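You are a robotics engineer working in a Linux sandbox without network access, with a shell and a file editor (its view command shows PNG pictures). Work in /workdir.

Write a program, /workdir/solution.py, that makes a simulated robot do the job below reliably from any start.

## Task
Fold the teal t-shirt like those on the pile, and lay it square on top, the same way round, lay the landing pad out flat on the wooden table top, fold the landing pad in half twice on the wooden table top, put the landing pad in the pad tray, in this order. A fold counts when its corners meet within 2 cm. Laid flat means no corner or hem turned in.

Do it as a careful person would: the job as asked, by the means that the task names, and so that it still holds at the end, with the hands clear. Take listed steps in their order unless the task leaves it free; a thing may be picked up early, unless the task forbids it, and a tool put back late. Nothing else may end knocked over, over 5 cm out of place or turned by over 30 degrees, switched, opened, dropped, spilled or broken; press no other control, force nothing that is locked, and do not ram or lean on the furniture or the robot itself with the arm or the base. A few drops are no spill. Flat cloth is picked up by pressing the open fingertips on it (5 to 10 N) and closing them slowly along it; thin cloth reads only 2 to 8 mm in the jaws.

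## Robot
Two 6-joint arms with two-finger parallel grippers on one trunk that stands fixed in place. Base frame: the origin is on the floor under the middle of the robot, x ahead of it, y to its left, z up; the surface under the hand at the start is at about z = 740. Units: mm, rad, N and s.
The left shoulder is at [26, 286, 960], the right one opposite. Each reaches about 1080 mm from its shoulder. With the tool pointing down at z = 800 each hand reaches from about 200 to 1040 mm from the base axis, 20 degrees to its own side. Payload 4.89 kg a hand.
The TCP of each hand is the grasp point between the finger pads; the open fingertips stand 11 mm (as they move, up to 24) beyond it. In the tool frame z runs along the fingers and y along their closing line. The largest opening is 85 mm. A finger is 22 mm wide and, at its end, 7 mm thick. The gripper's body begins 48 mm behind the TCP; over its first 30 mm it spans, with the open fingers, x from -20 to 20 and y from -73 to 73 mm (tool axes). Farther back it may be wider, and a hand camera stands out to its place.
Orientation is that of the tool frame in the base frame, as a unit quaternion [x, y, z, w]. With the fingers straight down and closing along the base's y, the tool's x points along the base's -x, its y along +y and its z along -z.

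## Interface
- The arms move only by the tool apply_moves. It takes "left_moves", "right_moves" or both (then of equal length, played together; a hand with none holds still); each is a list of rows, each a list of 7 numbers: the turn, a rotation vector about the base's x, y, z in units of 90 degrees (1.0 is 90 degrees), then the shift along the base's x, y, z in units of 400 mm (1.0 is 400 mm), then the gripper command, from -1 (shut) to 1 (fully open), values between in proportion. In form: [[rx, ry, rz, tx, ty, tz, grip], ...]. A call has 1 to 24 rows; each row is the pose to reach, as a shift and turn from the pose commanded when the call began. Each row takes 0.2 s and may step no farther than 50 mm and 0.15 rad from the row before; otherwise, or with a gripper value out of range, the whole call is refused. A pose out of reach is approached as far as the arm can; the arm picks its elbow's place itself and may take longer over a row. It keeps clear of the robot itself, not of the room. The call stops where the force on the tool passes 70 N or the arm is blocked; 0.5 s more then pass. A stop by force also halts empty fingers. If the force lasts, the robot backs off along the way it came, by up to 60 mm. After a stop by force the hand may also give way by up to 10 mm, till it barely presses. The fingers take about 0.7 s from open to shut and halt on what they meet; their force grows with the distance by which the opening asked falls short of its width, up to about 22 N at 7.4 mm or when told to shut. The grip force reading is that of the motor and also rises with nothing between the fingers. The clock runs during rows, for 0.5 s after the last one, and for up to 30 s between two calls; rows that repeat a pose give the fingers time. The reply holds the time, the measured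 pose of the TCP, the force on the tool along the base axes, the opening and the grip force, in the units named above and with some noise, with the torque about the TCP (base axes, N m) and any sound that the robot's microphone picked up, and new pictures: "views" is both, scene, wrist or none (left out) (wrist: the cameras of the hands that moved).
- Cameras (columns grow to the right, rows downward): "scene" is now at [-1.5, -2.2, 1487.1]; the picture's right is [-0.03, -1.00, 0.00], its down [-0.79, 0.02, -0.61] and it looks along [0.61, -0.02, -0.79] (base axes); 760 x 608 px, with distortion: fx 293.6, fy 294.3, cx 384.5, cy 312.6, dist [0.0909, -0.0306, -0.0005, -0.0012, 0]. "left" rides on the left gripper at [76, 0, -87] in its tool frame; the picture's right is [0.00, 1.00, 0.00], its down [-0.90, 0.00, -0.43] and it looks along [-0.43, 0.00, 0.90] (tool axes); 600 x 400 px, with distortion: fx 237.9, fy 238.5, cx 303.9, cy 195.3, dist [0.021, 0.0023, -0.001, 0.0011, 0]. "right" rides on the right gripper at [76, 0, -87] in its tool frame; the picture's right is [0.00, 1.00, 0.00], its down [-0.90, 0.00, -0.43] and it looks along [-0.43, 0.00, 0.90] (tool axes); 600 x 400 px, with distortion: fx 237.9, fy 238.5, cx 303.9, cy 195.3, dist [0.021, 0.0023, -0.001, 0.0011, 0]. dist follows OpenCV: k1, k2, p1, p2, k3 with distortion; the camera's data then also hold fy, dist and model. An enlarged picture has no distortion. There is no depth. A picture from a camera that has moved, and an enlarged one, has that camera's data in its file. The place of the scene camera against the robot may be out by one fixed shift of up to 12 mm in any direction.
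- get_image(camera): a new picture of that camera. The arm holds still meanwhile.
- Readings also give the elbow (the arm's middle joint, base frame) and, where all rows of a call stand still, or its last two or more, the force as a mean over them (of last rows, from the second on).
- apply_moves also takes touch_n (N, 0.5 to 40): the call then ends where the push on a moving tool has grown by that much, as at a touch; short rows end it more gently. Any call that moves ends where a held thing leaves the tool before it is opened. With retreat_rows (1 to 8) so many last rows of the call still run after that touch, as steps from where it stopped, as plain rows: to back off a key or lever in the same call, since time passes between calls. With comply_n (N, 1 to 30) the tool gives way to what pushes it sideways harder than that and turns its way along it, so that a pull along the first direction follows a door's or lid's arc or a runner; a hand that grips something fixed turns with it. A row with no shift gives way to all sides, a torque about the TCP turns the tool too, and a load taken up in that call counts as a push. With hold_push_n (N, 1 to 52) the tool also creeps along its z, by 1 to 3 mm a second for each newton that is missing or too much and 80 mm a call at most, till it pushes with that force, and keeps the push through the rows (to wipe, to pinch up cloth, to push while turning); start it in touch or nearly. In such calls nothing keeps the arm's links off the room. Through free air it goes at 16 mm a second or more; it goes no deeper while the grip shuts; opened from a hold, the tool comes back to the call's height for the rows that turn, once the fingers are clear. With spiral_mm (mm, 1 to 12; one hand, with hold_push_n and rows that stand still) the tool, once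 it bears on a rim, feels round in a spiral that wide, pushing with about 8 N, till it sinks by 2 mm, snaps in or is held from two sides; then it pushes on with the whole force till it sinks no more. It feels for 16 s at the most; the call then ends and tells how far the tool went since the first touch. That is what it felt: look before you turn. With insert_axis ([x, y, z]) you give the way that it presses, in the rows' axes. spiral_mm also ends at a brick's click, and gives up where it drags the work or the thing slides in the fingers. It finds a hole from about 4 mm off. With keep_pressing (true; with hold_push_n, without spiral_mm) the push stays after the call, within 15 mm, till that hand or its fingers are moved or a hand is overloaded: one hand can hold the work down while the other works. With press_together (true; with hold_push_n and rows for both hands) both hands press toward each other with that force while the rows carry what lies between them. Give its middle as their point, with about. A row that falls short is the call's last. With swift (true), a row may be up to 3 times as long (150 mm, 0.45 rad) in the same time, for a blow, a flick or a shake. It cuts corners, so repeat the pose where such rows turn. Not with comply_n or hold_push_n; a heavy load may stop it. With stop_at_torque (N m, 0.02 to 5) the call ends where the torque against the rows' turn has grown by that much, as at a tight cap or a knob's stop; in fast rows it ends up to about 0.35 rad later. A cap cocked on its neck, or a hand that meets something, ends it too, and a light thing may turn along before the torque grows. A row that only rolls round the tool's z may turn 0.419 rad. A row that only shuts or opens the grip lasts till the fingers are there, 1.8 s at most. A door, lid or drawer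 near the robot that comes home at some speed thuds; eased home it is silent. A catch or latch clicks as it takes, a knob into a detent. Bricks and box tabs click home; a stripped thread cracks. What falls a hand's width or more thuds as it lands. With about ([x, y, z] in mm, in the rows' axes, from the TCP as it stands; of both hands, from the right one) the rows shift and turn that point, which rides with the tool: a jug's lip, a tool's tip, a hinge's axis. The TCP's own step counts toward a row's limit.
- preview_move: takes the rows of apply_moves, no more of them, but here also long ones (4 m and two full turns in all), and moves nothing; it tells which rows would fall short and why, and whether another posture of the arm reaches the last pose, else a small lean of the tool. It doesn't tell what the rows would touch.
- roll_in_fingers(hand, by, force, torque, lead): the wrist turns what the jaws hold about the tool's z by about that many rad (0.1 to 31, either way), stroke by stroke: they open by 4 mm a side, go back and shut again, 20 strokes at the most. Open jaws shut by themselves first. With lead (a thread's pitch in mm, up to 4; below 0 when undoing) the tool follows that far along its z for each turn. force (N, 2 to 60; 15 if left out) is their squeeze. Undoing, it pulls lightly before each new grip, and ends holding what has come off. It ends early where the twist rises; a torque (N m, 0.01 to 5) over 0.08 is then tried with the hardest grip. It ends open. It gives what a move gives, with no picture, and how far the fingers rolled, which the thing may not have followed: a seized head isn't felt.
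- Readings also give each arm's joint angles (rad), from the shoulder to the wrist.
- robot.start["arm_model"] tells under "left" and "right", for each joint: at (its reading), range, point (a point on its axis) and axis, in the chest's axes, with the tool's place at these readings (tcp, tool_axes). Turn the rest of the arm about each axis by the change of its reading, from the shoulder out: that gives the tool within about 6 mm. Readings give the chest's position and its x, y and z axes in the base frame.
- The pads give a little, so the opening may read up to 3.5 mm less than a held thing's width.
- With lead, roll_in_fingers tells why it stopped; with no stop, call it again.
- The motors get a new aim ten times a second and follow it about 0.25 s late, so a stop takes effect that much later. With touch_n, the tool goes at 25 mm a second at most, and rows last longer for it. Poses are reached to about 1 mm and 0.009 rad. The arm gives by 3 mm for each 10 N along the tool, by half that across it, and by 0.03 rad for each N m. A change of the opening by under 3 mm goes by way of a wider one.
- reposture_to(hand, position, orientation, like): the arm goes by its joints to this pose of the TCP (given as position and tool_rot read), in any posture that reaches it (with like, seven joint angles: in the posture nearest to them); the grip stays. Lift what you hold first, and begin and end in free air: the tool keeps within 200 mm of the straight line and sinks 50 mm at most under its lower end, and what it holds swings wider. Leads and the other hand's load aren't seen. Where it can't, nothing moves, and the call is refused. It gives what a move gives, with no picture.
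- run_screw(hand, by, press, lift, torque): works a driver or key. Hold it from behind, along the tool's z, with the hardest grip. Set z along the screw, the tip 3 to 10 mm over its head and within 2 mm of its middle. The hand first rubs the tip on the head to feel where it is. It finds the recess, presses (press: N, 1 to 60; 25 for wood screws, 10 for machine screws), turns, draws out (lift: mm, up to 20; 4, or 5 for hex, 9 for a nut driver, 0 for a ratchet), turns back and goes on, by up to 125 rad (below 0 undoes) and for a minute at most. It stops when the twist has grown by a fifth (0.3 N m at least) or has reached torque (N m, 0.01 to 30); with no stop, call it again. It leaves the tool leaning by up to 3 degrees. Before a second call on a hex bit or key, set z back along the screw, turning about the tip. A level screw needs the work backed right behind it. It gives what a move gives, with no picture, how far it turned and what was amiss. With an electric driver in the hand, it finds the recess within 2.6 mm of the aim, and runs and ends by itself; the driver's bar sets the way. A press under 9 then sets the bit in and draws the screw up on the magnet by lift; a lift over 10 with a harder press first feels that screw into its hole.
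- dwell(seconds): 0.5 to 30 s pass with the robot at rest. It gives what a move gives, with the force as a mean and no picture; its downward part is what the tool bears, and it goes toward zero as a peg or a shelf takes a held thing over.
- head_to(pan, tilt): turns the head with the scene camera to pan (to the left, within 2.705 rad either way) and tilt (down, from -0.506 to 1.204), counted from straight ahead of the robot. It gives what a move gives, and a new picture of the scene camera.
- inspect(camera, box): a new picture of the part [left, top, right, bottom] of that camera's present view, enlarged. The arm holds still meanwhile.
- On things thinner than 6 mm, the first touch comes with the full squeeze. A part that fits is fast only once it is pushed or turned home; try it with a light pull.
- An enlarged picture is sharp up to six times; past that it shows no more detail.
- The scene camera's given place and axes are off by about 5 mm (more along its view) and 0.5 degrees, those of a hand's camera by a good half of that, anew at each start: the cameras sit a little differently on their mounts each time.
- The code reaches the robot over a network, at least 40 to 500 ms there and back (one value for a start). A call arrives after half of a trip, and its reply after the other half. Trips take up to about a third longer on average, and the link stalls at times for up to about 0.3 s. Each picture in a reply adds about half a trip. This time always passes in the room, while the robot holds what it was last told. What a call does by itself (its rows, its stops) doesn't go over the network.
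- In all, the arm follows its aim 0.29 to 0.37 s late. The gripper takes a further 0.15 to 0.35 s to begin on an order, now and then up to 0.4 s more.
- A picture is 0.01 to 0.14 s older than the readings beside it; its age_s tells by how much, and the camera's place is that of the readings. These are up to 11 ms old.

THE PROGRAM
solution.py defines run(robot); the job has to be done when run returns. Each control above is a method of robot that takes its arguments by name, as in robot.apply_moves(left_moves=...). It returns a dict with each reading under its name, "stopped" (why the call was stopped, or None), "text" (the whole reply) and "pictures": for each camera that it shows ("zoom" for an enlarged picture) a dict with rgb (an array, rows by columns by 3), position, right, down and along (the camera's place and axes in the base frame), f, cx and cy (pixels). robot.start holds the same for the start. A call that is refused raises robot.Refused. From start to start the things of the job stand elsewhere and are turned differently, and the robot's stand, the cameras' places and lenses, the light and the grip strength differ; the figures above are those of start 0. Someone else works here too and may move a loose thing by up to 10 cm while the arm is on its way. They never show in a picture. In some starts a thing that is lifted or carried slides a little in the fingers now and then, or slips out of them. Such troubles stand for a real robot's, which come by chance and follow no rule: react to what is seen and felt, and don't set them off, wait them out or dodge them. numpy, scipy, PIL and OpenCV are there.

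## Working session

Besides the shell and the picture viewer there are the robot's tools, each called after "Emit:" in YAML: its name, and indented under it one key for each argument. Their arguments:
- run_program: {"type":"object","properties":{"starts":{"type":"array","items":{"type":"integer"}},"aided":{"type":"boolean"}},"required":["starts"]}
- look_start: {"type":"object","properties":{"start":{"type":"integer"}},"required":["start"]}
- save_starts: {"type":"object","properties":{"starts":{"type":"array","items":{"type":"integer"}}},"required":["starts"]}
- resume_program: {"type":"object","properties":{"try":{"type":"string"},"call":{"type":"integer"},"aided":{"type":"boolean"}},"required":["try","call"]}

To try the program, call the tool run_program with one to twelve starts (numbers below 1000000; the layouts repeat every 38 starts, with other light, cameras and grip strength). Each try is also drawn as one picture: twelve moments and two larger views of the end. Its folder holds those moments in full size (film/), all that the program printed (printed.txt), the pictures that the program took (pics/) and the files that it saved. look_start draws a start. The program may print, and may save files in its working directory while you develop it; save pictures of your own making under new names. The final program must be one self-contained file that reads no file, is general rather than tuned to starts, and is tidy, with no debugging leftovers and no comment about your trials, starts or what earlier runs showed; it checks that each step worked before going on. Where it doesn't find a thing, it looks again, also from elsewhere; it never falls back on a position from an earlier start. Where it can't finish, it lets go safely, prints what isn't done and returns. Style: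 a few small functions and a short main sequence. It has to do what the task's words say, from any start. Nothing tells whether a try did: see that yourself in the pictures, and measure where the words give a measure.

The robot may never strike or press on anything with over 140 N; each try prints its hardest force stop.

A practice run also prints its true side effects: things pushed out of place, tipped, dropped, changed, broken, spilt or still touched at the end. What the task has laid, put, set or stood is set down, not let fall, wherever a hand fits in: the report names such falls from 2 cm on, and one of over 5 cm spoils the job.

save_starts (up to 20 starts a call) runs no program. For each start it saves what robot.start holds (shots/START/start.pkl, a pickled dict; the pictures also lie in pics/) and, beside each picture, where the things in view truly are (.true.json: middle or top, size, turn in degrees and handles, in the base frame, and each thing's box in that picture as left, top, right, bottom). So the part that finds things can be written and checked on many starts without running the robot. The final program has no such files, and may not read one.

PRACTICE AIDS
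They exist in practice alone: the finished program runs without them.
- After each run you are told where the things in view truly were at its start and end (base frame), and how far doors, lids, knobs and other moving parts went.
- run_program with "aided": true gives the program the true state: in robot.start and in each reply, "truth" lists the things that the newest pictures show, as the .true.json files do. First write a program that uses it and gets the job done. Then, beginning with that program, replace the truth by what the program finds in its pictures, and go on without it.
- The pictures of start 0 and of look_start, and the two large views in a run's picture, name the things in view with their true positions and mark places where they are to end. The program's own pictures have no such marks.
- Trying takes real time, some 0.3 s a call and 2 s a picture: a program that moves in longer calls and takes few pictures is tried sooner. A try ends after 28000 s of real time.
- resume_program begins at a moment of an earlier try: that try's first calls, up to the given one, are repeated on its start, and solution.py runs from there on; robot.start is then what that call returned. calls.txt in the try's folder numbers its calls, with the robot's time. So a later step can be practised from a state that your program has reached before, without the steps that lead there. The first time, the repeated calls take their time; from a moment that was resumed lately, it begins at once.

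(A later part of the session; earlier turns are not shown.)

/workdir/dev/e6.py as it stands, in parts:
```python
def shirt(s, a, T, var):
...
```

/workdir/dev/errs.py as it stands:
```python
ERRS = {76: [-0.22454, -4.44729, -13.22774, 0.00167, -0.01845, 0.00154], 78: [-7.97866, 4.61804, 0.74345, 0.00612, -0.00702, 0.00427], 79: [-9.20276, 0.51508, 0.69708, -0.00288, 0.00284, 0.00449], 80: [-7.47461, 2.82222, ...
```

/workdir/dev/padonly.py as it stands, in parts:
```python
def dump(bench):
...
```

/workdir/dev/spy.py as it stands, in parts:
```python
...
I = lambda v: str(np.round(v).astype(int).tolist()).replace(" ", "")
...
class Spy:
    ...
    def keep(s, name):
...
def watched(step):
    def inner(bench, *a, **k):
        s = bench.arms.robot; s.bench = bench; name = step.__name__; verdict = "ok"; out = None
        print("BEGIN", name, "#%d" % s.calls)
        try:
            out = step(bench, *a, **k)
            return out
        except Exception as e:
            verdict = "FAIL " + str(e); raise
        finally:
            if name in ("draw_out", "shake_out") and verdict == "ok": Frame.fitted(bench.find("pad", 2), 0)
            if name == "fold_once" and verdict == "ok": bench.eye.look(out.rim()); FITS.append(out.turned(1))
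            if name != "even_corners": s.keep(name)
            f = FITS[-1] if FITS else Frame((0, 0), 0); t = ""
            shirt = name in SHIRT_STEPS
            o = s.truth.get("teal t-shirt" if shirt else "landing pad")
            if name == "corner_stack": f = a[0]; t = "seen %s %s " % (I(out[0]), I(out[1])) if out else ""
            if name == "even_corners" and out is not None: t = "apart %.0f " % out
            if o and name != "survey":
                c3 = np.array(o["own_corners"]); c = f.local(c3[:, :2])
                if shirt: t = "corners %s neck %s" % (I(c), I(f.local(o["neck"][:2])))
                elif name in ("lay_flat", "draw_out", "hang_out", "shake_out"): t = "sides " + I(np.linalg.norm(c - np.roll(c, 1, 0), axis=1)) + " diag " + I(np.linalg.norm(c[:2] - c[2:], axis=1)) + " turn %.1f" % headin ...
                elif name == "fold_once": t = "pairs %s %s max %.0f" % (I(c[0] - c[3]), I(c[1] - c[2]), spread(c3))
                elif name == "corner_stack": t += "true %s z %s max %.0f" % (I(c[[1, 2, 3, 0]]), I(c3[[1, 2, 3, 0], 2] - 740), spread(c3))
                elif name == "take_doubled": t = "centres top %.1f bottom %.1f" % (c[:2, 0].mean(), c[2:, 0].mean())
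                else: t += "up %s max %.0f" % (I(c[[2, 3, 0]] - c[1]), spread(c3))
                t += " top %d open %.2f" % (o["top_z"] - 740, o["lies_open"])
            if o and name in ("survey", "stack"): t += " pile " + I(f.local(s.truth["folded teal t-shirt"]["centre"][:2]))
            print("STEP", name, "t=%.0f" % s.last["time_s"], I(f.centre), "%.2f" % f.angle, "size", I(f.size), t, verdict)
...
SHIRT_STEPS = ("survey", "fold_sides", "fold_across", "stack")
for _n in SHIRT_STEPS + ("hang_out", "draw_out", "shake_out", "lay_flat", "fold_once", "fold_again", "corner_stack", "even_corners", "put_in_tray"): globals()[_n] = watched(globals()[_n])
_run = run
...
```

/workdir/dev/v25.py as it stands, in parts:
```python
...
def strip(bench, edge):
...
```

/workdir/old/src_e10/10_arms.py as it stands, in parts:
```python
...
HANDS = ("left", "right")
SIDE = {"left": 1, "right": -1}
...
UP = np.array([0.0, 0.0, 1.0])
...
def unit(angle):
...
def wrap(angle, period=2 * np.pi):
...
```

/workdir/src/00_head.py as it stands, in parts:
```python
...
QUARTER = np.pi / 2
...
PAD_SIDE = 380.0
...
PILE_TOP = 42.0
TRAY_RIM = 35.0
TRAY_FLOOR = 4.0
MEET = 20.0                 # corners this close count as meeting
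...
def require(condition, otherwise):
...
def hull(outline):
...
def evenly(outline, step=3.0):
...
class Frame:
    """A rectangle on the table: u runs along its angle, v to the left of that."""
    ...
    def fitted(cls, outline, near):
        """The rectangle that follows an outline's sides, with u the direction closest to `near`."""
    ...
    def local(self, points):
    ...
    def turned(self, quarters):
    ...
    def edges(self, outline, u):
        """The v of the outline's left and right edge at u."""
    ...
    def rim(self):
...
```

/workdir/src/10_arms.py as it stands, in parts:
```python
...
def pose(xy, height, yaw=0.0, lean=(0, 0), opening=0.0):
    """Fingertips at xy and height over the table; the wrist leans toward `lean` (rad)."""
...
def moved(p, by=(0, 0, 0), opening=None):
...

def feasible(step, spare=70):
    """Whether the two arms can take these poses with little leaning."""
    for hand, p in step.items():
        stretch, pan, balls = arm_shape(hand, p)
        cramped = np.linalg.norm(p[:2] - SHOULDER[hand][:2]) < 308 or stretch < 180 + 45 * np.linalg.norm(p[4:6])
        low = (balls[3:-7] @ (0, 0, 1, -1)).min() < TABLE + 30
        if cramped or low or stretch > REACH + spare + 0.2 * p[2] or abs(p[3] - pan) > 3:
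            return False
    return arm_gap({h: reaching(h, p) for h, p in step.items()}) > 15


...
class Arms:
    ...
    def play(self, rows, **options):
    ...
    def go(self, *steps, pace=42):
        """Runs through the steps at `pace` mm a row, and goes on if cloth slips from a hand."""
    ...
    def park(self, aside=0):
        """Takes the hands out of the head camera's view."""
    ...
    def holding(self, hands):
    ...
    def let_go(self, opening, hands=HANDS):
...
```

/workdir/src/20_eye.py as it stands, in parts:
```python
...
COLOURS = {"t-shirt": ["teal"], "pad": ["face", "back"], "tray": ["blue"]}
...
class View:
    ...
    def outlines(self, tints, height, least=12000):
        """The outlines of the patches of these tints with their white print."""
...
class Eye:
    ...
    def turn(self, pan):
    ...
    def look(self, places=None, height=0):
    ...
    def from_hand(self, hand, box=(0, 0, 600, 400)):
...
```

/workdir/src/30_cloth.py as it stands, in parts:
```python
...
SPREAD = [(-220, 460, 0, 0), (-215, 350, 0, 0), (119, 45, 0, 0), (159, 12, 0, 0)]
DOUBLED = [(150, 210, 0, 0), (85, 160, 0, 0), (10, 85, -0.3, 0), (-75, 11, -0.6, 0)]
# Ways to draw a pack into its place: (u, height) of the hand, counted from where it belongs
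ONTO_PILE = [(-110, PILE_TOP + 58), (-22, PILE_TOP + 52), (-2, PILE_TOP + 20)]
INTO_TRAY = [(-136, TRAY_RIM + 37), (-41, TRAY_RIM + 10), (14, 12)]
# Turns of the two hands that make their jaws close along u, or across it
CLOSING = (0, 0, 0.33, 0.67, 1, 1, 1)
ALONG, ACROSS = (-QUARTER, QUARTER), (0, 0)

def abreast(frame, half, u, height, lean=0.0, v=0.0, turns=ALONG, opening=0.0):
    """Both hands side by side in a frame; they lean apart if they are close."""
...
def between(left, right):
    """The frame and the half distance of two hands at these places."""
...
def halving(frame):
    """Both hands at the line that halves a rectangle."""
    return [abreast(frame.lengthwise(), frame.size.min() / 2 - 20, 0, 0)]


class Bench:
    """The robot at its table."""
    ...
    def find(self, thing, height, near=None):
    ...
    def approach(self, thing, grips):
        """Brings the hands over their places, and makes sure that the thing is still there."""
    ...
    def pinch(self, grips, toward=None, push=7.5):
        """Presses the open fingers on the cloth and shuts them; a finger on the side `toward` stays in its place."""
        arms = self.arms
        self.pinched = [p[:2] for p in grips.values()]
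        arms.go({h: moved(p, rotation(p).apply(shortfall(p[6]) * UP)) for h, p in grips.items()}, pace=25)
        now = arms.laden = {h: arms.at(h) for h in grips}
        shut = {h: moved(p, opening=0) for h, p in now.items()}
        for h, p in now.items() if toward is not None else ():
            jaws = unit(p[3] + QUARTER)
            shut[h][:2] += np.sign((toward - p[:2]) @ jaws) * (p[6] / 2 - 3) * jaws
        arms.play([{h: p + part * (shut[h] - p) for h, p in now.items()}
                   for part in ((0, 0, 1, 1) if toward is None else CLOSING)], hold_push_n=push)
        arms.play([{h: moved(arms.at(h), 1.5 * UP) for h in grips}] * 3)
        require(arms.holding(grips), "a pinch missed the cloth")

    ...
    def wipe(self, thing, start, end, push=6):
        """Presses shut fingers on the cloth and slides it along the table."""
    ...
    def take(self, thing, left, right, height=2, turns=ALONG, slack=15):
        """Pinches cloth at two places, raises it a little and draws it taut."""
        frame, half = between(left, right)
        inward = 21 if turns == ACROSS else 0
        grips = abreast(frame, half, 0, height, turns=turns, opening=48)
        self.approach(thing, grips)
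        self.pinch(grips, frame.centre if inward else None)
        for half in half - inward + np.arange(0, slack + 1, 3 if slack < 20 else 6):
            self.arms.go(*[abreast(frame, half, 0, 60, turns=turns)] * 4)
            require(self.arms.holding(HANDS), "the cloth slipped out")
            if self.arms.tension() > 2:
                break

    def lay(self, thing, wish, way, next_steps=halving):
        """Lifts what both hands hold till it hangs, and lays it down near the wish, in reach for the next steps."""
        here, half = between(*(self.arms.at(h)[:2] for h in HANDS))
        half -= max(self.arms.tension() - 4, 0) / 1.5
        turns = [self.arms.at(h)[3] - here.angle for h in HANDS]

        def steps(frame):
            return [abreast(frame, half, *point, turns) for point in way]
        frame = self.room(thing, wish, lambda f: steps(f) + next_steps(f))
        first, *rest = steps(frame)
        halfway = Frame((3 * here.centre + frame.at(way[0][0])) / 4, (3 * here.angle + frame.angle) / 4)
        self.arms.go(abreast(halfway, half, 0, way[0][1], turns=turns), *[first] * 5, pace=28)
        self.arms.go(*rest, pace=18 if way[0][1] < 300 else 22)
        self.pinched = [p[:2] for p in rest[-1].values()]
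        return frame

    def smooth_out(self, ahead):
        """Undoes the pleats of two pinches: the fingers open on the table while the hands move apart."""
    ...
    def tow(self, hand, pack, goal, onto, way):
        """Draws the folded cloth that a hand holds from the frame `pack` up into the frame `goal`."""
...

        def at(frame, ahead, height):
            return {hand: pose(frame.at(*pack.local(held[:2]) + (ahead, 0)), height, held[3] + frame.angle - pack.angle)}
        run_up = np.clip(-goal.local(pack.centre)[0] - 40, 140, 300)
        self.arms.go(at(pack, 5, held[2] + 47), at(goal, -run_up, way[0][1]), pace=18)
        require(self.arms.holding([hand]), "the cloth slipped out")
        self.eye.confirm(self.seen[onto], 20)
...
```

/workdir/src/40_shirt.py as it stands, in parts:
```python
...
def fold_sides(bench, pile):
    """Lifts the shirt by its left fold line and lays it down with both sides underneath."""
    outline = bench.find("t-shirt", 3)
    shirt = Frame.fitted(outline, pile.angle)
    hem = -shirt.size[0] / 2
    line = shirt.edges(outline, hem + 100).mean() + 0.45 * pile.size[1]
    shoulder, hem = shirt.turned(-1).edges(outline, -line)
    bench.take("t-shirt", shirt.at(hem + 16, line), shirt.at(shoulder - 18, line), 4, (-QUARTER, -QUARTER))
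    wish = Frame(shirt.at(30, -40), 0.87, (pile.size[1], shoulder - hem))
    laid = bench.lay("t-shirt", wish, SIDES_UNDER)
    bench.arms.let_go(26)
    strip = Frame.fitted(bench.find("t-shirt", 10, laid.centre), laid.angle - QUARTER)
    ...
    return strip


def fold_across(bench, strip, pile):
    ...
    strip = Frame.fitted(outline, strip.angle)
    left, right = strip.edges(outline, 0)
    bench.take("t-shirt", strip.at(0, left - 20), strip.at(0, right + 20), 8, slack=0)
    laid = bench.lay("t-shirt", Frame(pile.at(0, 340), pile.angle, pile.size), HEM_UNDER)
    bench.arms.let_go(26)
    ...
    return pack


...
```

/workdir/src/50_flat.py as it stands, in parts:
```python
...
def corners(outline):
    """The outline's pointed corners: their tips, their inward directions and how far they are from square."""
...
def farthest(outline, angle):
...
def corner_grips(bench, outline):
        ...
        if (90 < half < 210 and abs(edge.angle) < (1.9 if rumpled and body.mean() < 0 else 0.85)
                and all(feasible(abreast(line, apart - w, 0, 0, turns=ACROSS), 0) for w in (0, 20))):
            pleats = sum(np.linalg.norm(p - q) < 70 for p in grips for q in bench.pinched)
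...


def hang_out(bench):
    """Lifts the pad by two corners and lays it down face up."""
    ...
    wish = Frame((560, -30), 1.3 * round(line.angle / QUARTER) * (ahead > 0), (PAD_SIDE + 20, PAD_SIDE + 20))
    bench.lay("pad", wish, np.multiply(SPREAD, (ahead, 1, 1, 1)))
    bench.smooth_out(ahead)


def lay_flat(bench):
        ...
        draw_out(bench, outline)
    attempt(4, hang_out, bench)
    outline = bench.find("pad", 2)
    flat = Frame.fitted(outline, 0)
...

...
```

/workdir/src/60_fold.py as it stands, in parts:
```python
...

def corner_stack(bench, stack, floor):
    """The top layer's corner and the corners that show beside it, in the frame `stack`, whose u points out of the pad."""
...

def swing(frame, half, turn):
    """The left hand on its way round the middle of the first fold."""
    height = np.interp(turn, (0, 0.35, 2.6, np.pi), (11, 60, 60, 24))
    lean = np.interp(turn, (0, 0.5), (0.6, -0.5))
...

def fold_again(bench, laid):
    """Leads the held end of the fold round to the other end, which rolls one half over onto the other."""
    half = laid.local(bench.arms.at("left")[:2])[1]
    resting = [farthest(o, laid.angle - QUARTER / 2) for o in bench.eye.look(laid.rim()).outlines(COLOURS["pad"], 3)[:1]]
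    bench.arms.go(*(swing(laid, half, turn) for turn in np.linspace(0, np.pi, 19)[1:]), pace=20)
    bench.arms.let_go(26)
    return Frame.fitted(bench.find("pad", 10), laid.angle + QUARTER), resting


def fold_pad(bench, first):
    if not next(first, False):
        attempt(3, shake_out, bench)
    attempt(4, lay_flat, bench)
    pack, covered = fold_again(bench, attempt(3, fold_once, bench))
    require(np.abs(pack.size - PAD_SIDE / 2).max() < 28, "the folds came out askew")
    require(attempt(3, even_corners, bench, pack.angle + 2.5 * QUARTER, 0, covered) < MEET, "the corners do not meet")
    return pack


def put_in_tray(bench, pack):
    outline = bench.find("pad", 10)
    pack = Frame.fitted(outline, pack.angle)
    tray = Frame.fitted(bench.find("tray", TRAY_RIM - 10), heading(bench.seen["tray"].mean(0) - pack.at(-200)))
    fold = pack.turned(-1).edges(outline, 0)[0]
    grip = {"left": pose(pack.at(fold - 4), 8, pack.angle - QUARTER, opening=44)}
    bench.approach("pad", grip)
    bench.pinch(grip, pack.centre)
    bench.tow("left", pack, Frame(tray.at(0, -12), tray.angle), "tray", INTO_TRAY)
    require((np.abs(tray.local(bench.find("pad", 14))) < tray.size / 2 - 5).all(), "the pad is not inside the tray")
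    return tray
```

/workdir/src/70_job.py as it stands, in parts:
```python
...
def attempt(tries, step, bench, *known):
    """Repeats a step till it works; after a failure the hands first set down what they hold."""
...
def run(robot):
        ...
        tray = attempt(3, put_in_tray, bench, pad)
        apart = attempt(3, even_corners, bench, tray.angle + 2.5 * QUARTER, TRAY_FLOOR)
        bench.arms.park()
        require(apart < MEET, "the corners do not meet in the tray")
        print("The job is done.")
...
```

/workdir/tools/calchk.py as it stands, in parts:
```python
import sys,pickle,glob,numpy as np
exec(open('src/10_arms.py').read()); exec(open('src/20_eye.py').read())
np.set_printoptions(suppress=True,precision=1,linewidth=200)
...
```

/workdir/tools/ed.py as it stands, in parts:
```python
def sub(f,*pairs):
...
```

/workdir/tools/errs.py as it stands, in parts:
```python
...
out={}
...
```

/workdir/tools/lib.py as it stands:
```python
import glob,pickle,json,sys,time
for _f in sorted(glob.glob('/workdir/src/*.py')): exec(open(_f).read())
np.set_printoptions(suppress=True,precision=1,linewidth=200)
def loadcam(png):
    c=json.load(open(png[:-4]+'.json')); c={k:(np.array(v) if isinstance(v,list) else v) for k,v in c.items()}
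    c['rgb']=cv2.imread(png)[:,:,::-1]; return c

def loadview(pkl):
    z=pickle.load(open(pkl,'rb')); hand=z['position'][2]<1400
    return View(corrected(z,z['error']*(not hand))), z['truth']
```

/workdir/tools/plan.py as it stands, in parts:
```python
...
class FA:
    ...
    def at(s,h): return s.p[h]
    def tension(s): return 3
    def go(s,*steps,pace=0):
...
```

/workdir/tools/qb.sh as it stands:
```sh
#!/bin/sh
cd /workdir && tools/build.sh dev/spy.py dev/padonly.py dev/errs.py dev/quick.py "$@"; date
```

View /tmp/m.png

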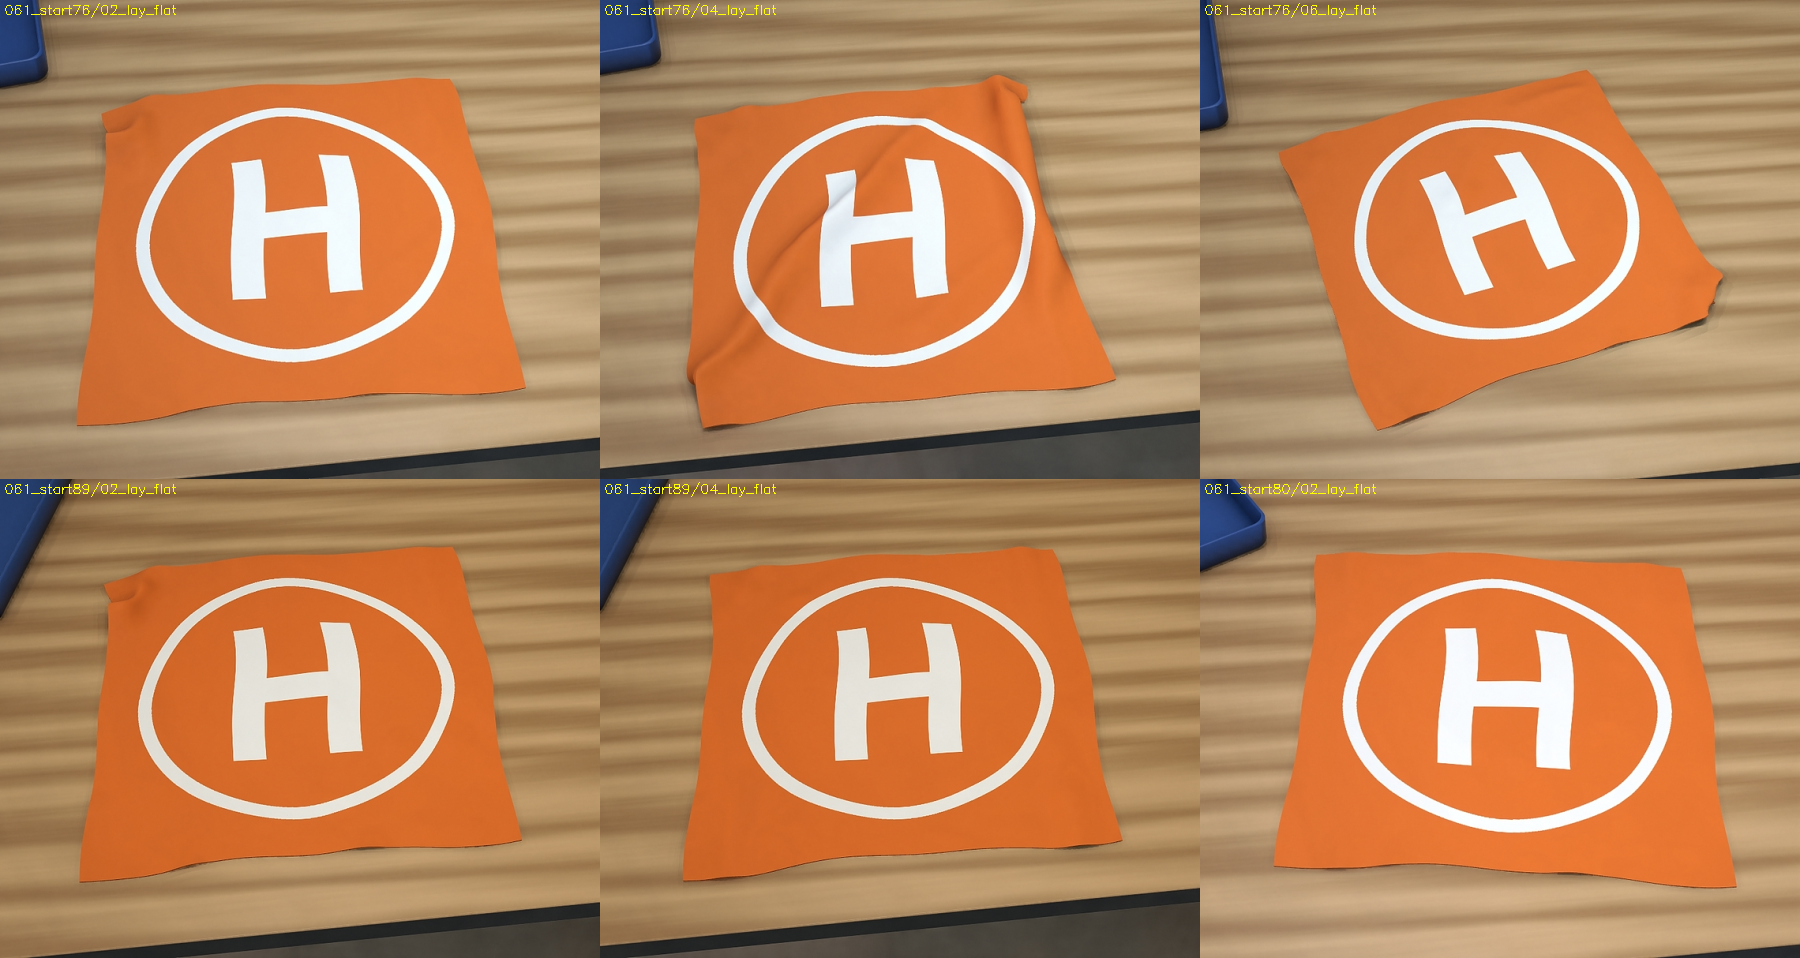

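```bash
cd /workdir && cp -r src my/src_061 && cat > /tmp/p.py <<'E'
exec(open('tools/ed.py').read())
sub('src/10_arms.py',
('''def feasible(step, spare=70):
    """Whether the two arms can take these poses with little leaning."""
    for hand, p in step.items():
''','''def feasible(step):
    """Whether the two arms can take these poses with little leaning, and with none where the jaws are open to pinch."""
    for hand, p in step.items():
        spare = 0 if p[6] else 70 + 0.2 * p[2]
'''),
('REACH + spare + 0.2 * p[2]','REACH + spare'))
sub('src/30_cloth.py',
('''# Ways to draw a pack into its place: (u, height) of the hand, counted from where it belongs
ONTO_PILE = [(-110, PILE_TOP + 58), (-22, PILE_TOP + 52), (-2, PILE_TOP + 20)]
INTO_TRAY = [(-136, TRAY_RIM + 37), (-41, TRAY_RIM + 10), (14, 12)]
# Turns of the two hands that make their jaws close along u, or across it
CLOSING = (0, 0, 0.33, 0.67, 1, 1, 1)
''','''# Ways to draw a pack into its place: (u, v, height) of the hand, counted from where it belongs
ONTO_PILE = [(-110, 0, PILE_TOP + 58), (-22, 0, PILE_TOP + 52), (2, 0, PILE_TOP + 20)]
INTO_TRAY = [(-169, -33, TRAY_RIM + 20), (-67, -13, TRAY_RIM), (0, 0, 12)]
# Turns of the two hands that make their jaws close along u, or across it
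'''),
('frame.size.min() / 2 - 20, 0, 0)]','frame.size.min() / 2 - 20, 0, 0, opening=48)]'),
('''        for h, p in now.items() if toward is not None else ():
            jaws = unit(p[3] + QUARTER)
            shut[h][:2] += np.sign((toward - p[:2]) @ jaws) * (p[6] / 2 - 3) * jaws
        arms.play([{h: p + part * (shut[h] - p) for h, p in now.items()}
                   for part in ((0, 0, 1, 1) if toward is None else CLOSING)], hold_push_n=push)
''','''        parts = (0, 0, 1, 1)
        if toward is not None:
            parts = (0, 0, 0.33, 0.67, 1, 1, 1)
            for h, p in now.items():
                jaws = unit(p[3] + QUARTER)
                shut[h][:2] += np.sign((toward - p[:2]) @ jaws) * (p[6] / 2 - 1.5) * jaws
        arms.play([{h: p + part * (shut[h] - p) for h, p in now.items()} for part in parts], hold_push_n=push)
'''),
('inward = 21 if','inward = 22 if'),
('''        self.arms.go(abreast(halfway, half, 0, way[0][1], turns=turns), *[first] * 5, pace=28)
''','''        self.arms.laden = abreast(frame, half, 0, 0, turns=turns)
        self.arms.go(abreast(halfway, half, 0, way[0][1], turns=turns), *[first] * 5, pace=28)
        require(self.arms.holding(HANDS), "the cloth slipped out")
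'''),
('''        def at(frame, ahead, height):
            return {hand: pose(frame.at(*pack.local(held[:2]) + (ahead, 0)), height, held[3] + frame.angle - pack.angle)}
        run_up = np.clip(-goal.local(pack.centre)[0] - 40, 140, 300)
        self.arms.go(at(pack, 5, held[2] + 47), at(goal, -run_up, way[0][1]), pace=18)
''','''        def at(frame, u, v, height):
            return {hand: pose(frame.at(*pack.local(held[:2]) + (u, v)), height, held[3] + frame.angle - pack.angle)}
        u, v, height = way[0]
        run_up = np.clip(goal.local(pack.centre)[0] + 60, -300, u - 30)
        self.arms.go(at(pack, 3, 0, held[2] + 45), at(goal, run_up, v * run_up / u, height), pace=18)
'''))
sub('src/40_shirt.py',
('''    hem = -shirt.size[0] / 2
''','''    require(shirt.size.min() > 1.7 * pile.size[0], "the shirt does not lie spread out")
    hem = -shirt.size[0] / 2
'''),
('''    left, right = strip.edges(outline, 0)
''','''    require(strip.size[0] > 1.7 * pile.size[0], "the shirt does not lie at full length")
    left, right = strip.edges(outline, 0)
'''))
sub('src/50_flat.py',
('all(feasible(abreast(line, apart - w, 0, 0, turns=ACROSS), 0) for w in (0, 20))','all(feasible(abreast(line, apart - w, 0, 0, turns=ACROSS, opening=48)) for w in (0, 20))'),
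('''def hang_out(bench):''','''def draw_corners(bench, angle, ahead):
    """Slides the pad on by the tips of its leading corners, which pulls out what pleats are left behind them."""
    outline = bench.find("pad", 2)
    diagonals = [angle + SIDE[h] * (2 - ahead) * QUARTER / 2 for h in HANDS]
    edge, half = between(*(farthest(outline, a) - 17 * unit(a) for a in diagonals))
    steps = abreast(edge, half, 0, 3, turns=ACROSS), abreast(edge, min(half + 15, PAD_SIDE / 2 - 12), 30 * ahead, 3, turns=ACROSS)
    if half > 0.4 * PAD_SIDE and all(map(feasible, steps)):
        bench.wipe("pad", *steps, 4)


def hang_out(bench):'''),
('''    bench.lay("pad", wish, np.multiply(SPREAD, (ahead, 1, 1, 1)))
    bench.smooth_out(ahead)
''','''    laid = bench.lay("pad", wish, np.multiply(SPREAD, (ahead, 1, 1, 1)))
    bench.smooth_out(ahead)
    return laid.angle, ahead
'''),
('''    attempt(4, hang_out, bench)
''','''    draw_corners(bench, *attempt(4, hang_out, bench))
'''))
s=open('src/60_fold.py').read()
a=s.index('def corner_stack'); b=s.index('def swing'); c=s.index('def fold_again')
s=s[:a]+s[b:c].replace('(11, 60, 60, 24)','(11, 45, 45, 24)')+'''def fold_again(bench, laid):
    """Leads the held end of the fold round to the other end, which rolls one half over onto the other.

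    Returns the frame at the corners of the resting half, with u toward the new fold.
    """
    half = laid.local(bench.arms.at("left")[:2])[1]
    doubled = bench.eye.look(laid.rim()).outlines(COLOURS["pad"], 3)
    require(doubled, "the pad is not where it was laid")
    bench.arms.go(*(swing(laid, half, turn) for turn in np.linspace(0, np.pi, 19)[1:]), pace=20)
    bench.arms.let_go(26)
    pack = Frame.fitted(bench.find("pad", 10), laid.angle)
    require(np.abs(pack.size - PAD_SIDE / 2).max() < 28, "the folds came out askew")
    return Frame(farthest(doubled[0], laid.angle - QUARTER / 2), laid.angle + QUARTER)


def even_corners(bench, stack):
    """Rolls the second fold's loop on under the shut fingers till the top layer no longer overhangs the corners."""
    def free_ends():
        outline = bench.find("pad", 3)
        return [stack.local(farthest(outline, stack.angle + side * 1.5 * QUARTER))[0] for side in (-1, 1)]
    top, at_rest = free_ends()
    dragged = 0
    for height in TREAD[2:]:
        overhang = dragged - top
        if overhang < 6:
            return
        start = pose(stack.at(TREAD[0] + dragged, TREAD[1]), height, stack.angle - QUARTER)
        stroke = np.r_[(min(overhang + 1, 20), 3) @ stack.axes, 0]
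        bench.approach("pad", {"left": start})
        bench.arms.go(*({"left": moved(start, part * stroke)} for part in (0, 0, 0.5, 1, 1, 1)),
                      {"left": moved(start, stroke + 50 * UP)}, pace=12)
        top, dragged = np.subtract(free_ends(), (0, at_rest))


def fold_pad(bench, first):
    if not next(first, False):
        attempt(3, shake_out, bench)
    attempt(4, lay_flat, bench)
    stack = fold_again(bench, attempt(3, fold_once, bench))
    even_corners(bench, stack)
    return stack.angle


def put_in_tray(bench, angle):
    """Scoops the second fold up beside the closed corner and draws the pad over the tray's rim."""
    outline = bench.find("pad", 10)
    pack = Frame.fitted(outline, angle)
    tray = Frame.fitted(bench.find("tray", TRAY_RIM - 15), 0.45)
    hold = Frame(pack.at(pack.turned(-1).edges(outline, -55)[0] - 34, 55), pack.angle)
    grip = {"left": pose(hold.at(26), 8, hold.angle - QUARTER, opening=56)}
    bench.approach("pad", grip)
    bench.pinch(grip, hold.centre)
    bench.tow("left", hold, Frame(tray.at(82, 45), tray.angle + 0.1), "tray", INTO_TRAY)
    require((np.abs(tray.local(bench.find("pad", 14))) < tray.size / 2 + 5).all(), "the pad is not inside the tray")
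    return tray


def corner_spread(bench, angle):
    """How far apart the corners are that lie at this angle from the pad's middle, as the hand's camera sees them."""
    stack = Frame(farthest(bench.find("pad", TRAY_FLOOR + 3), angle), angle)
    bench.arms.go(*({"left": pose(stack.at(-35), height, wrap(angle - np.pi), opening=60)} for height in (140, 80)))
    view = bench.eye.from_hand("left", (200, 70, 410, 228))
    bench.arms.park()
    layers, whole = view.layers(TRAY_FLOOR + 5), view.outlines(COLOURS["pad"], TRAY_FLOOR + 2, 500)
    require(layers and whole, "the pad's corners are not where they were")
    tips = [tip for tip, inward, _ in corners(evenly(whole[0], 0.6)) if inward @ unit(angle) < -0.6 and stack.local(tip)[0] > -30]
    tips.append(farthest(layers[0], angle))
    return max(np.linalg.norm(a - b) for a in tips for b in tips)


TREAD = (150, 40, 15, 12, 10)


'''
open('src/60_fold.py','w').write(s)
sub('src/70_job.py',
('''        apart = attempt(3, even_corners, bench, tray.angle + 2.5 * QUARTER, TRAY_FLOOR)
        bench.arms.park()
        require(apart < MEET,''','''        require(attempt(2, corner_spread, bench, tray.angle + 2.5 * QUARTER) < MEET,'''))
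sub('dev/spy.py',
('if name != "even_corners": s.keep(name)','s.keep(name)'),
('''            if name == "corner_stack": f = a[0]; t = "seen %s %s " % (I(out[0]), I(out[1])) if out else ""
            if name == "even_corners" and out is not None: t = "apart %.0f " % out
''','''            if name == "fold_again" and out: f = out
            if name == "even_corners": f = a[0]
            if name == "corner_spread" and out is not None: t = "apart %.0f " % out
'''),
('"corner_stack", "even_corners", "put_in_tray")','"corner_spread", "even_corners", "put_in_tray")'),
('if name in ("draw_out", "shake_out") and','if name in ("draw_out", "shake_out", "hang_out") and'))
E
python3 /tmp/p.py
cat > dev/real.py <<'E'

def quick_survey(bench):
    s = bench.arms.robot; s.bench = bench
    bench.eye.error = np.array(ERRS[K])
    bench.arms.park(); bench.eye.turn(0)
    bench.table = hull(np.vstack(bench.eye.look().outlines(["wood"], 0)))
    bench.seen["pile"] = Frame(np.add(s.truth["wooden table top"]["top"][:2], (-160, -405)), 0, (229, 189)).rim()

def run(robot):
    bench = Bench(Spy(robot))
    try:
        quick_survey(bench); dump(bench); trial(bench)
    except Exception as e:
        print("Gave up", traceback.format_exc()[-600:] if not isinstance(e, (Failed, TimeoutError)) else e)

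def trial(bench):
    pad = attempt(1, fold_pad, bench, iter([True]))
    tray = attempt(2, put_in_tray, bench, pad)
    corner_spread(bench, tray.angle + 2.5 * QUARTER)
E
cat > tools/pb.sh <<'E'
#!/bin/sh
cd /workdir && tools/build.sh dev/spy.py dev/padonly.py dev/errs.py dev/real.py "$@"; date
E
chmod +x tools/pb.sh
cat > dev/x.py <<'E'

STARTS = [76, 89, 92, 114, 117, 77, 81, 87, 90, 99, 105, 107]
VAR = STARTS.index(K); BUDGET = 330
TREAD = [(150, 40, 15, 12, 10), (150, 25, 13, 11, 10), (156, 55, 15, 12, 10)][VAR % 3]
E
python3 tools/plan.py | cut -c1-200 | grep -E "BAD|no room|^(0|4|22|36|37|30|12) "; tools/pb.sh dev/x.py
```

```text
1096 solution.py
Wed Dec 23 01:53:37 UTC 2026Traceback (most recent call last):
  File "/workdir/tools/plan.py", line 29, in <module>
    b.take('t-shirt',T+(-314,79),T+(84,79),4,(-QUARTER,-QUARTER)); f=rep(b.lay('t-shirt',Frame(T+(-80,-40),.87,(175,432)),SIDES_UNDER))
                                                                         ~~~~~^^^^^^^^^^^^^^^^^^^^^^^^^^^^^^^^^^^^^^^^^^^^^^^^^^^^^^^^
  File "<string>", line 119, in lay
AttributeError: 'FA' object has no attribute 'holding'
```

```bash
cd /workdir && sed -i 's/    def tension(s): return 3/    def tension(s): return 3\n    def holding(s,h): return True/' tools/plan.py && python3 tools/plan.py | cut -c1-200 | grep -E "BAD|no room|^(0|4|22|36|37|30|12|11) "
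```

```text
0 [ 705 -300] [-110  -40] 0.87 s568/591 | [-70 -65] 0.00 s218/194 | [ 90 340] | [-115  210] 0.00 s453/610 | [-145  300] -0.50 s313/286
4 [ 705 -300] [-110  -40] 0.87 s568/591 | [-70 -65] 0.00 s218/194 | [ 90 340] | [-115   60] 0.00 s423/585 | [-145  270] -0.50 s291/289
11 [ 705 -250] [-80 -40] 0.87 s577/586 | [-70 -65] 0.00 s215/188 | [ 90 340] | [-115  190] 0.00 s463/619 | [-145  250] -0.50 s313/286
12 [ 755 -200] [-80 -40] 0.87 s553/604 | [-130  -65] 0.00 s210/181 | [ 30 340] | [-135  170] 0.00 s495/657 | [-165  200] -0.50 s334/315
22 [ 755 -250] [-110  -40] 0.87 s583/603 | [-100  -65] 0.00 s237/211 | [ 60 340] | [-135  190] 0.00 s484/647 | [-165  250] -0.50 s334/315
30 [ 655 -300] [-80 -40] 0.87 s549/575 | [-40 -65] 0.15 s222/204 | [120 340] | [-35  60] -0.15 s432/592 | [-155  270] -0.50 s258/243
36 [ 755 -250] [-110  -40] 0.87 s583/603 | [-100  -65] 0.00 s237/211 | [ 60 340] | [-135  160] 0.00 s474/639 | [-165  220] -0.50 s309/306
37 [ 755 -300] [-110  -10] 1.02 s575/574 | [-100  -35] 0.00 s238/212 | [ 60 370] | [-135  120] 0.00 s452/621 | [-165  270] -0.50 s309/306
```

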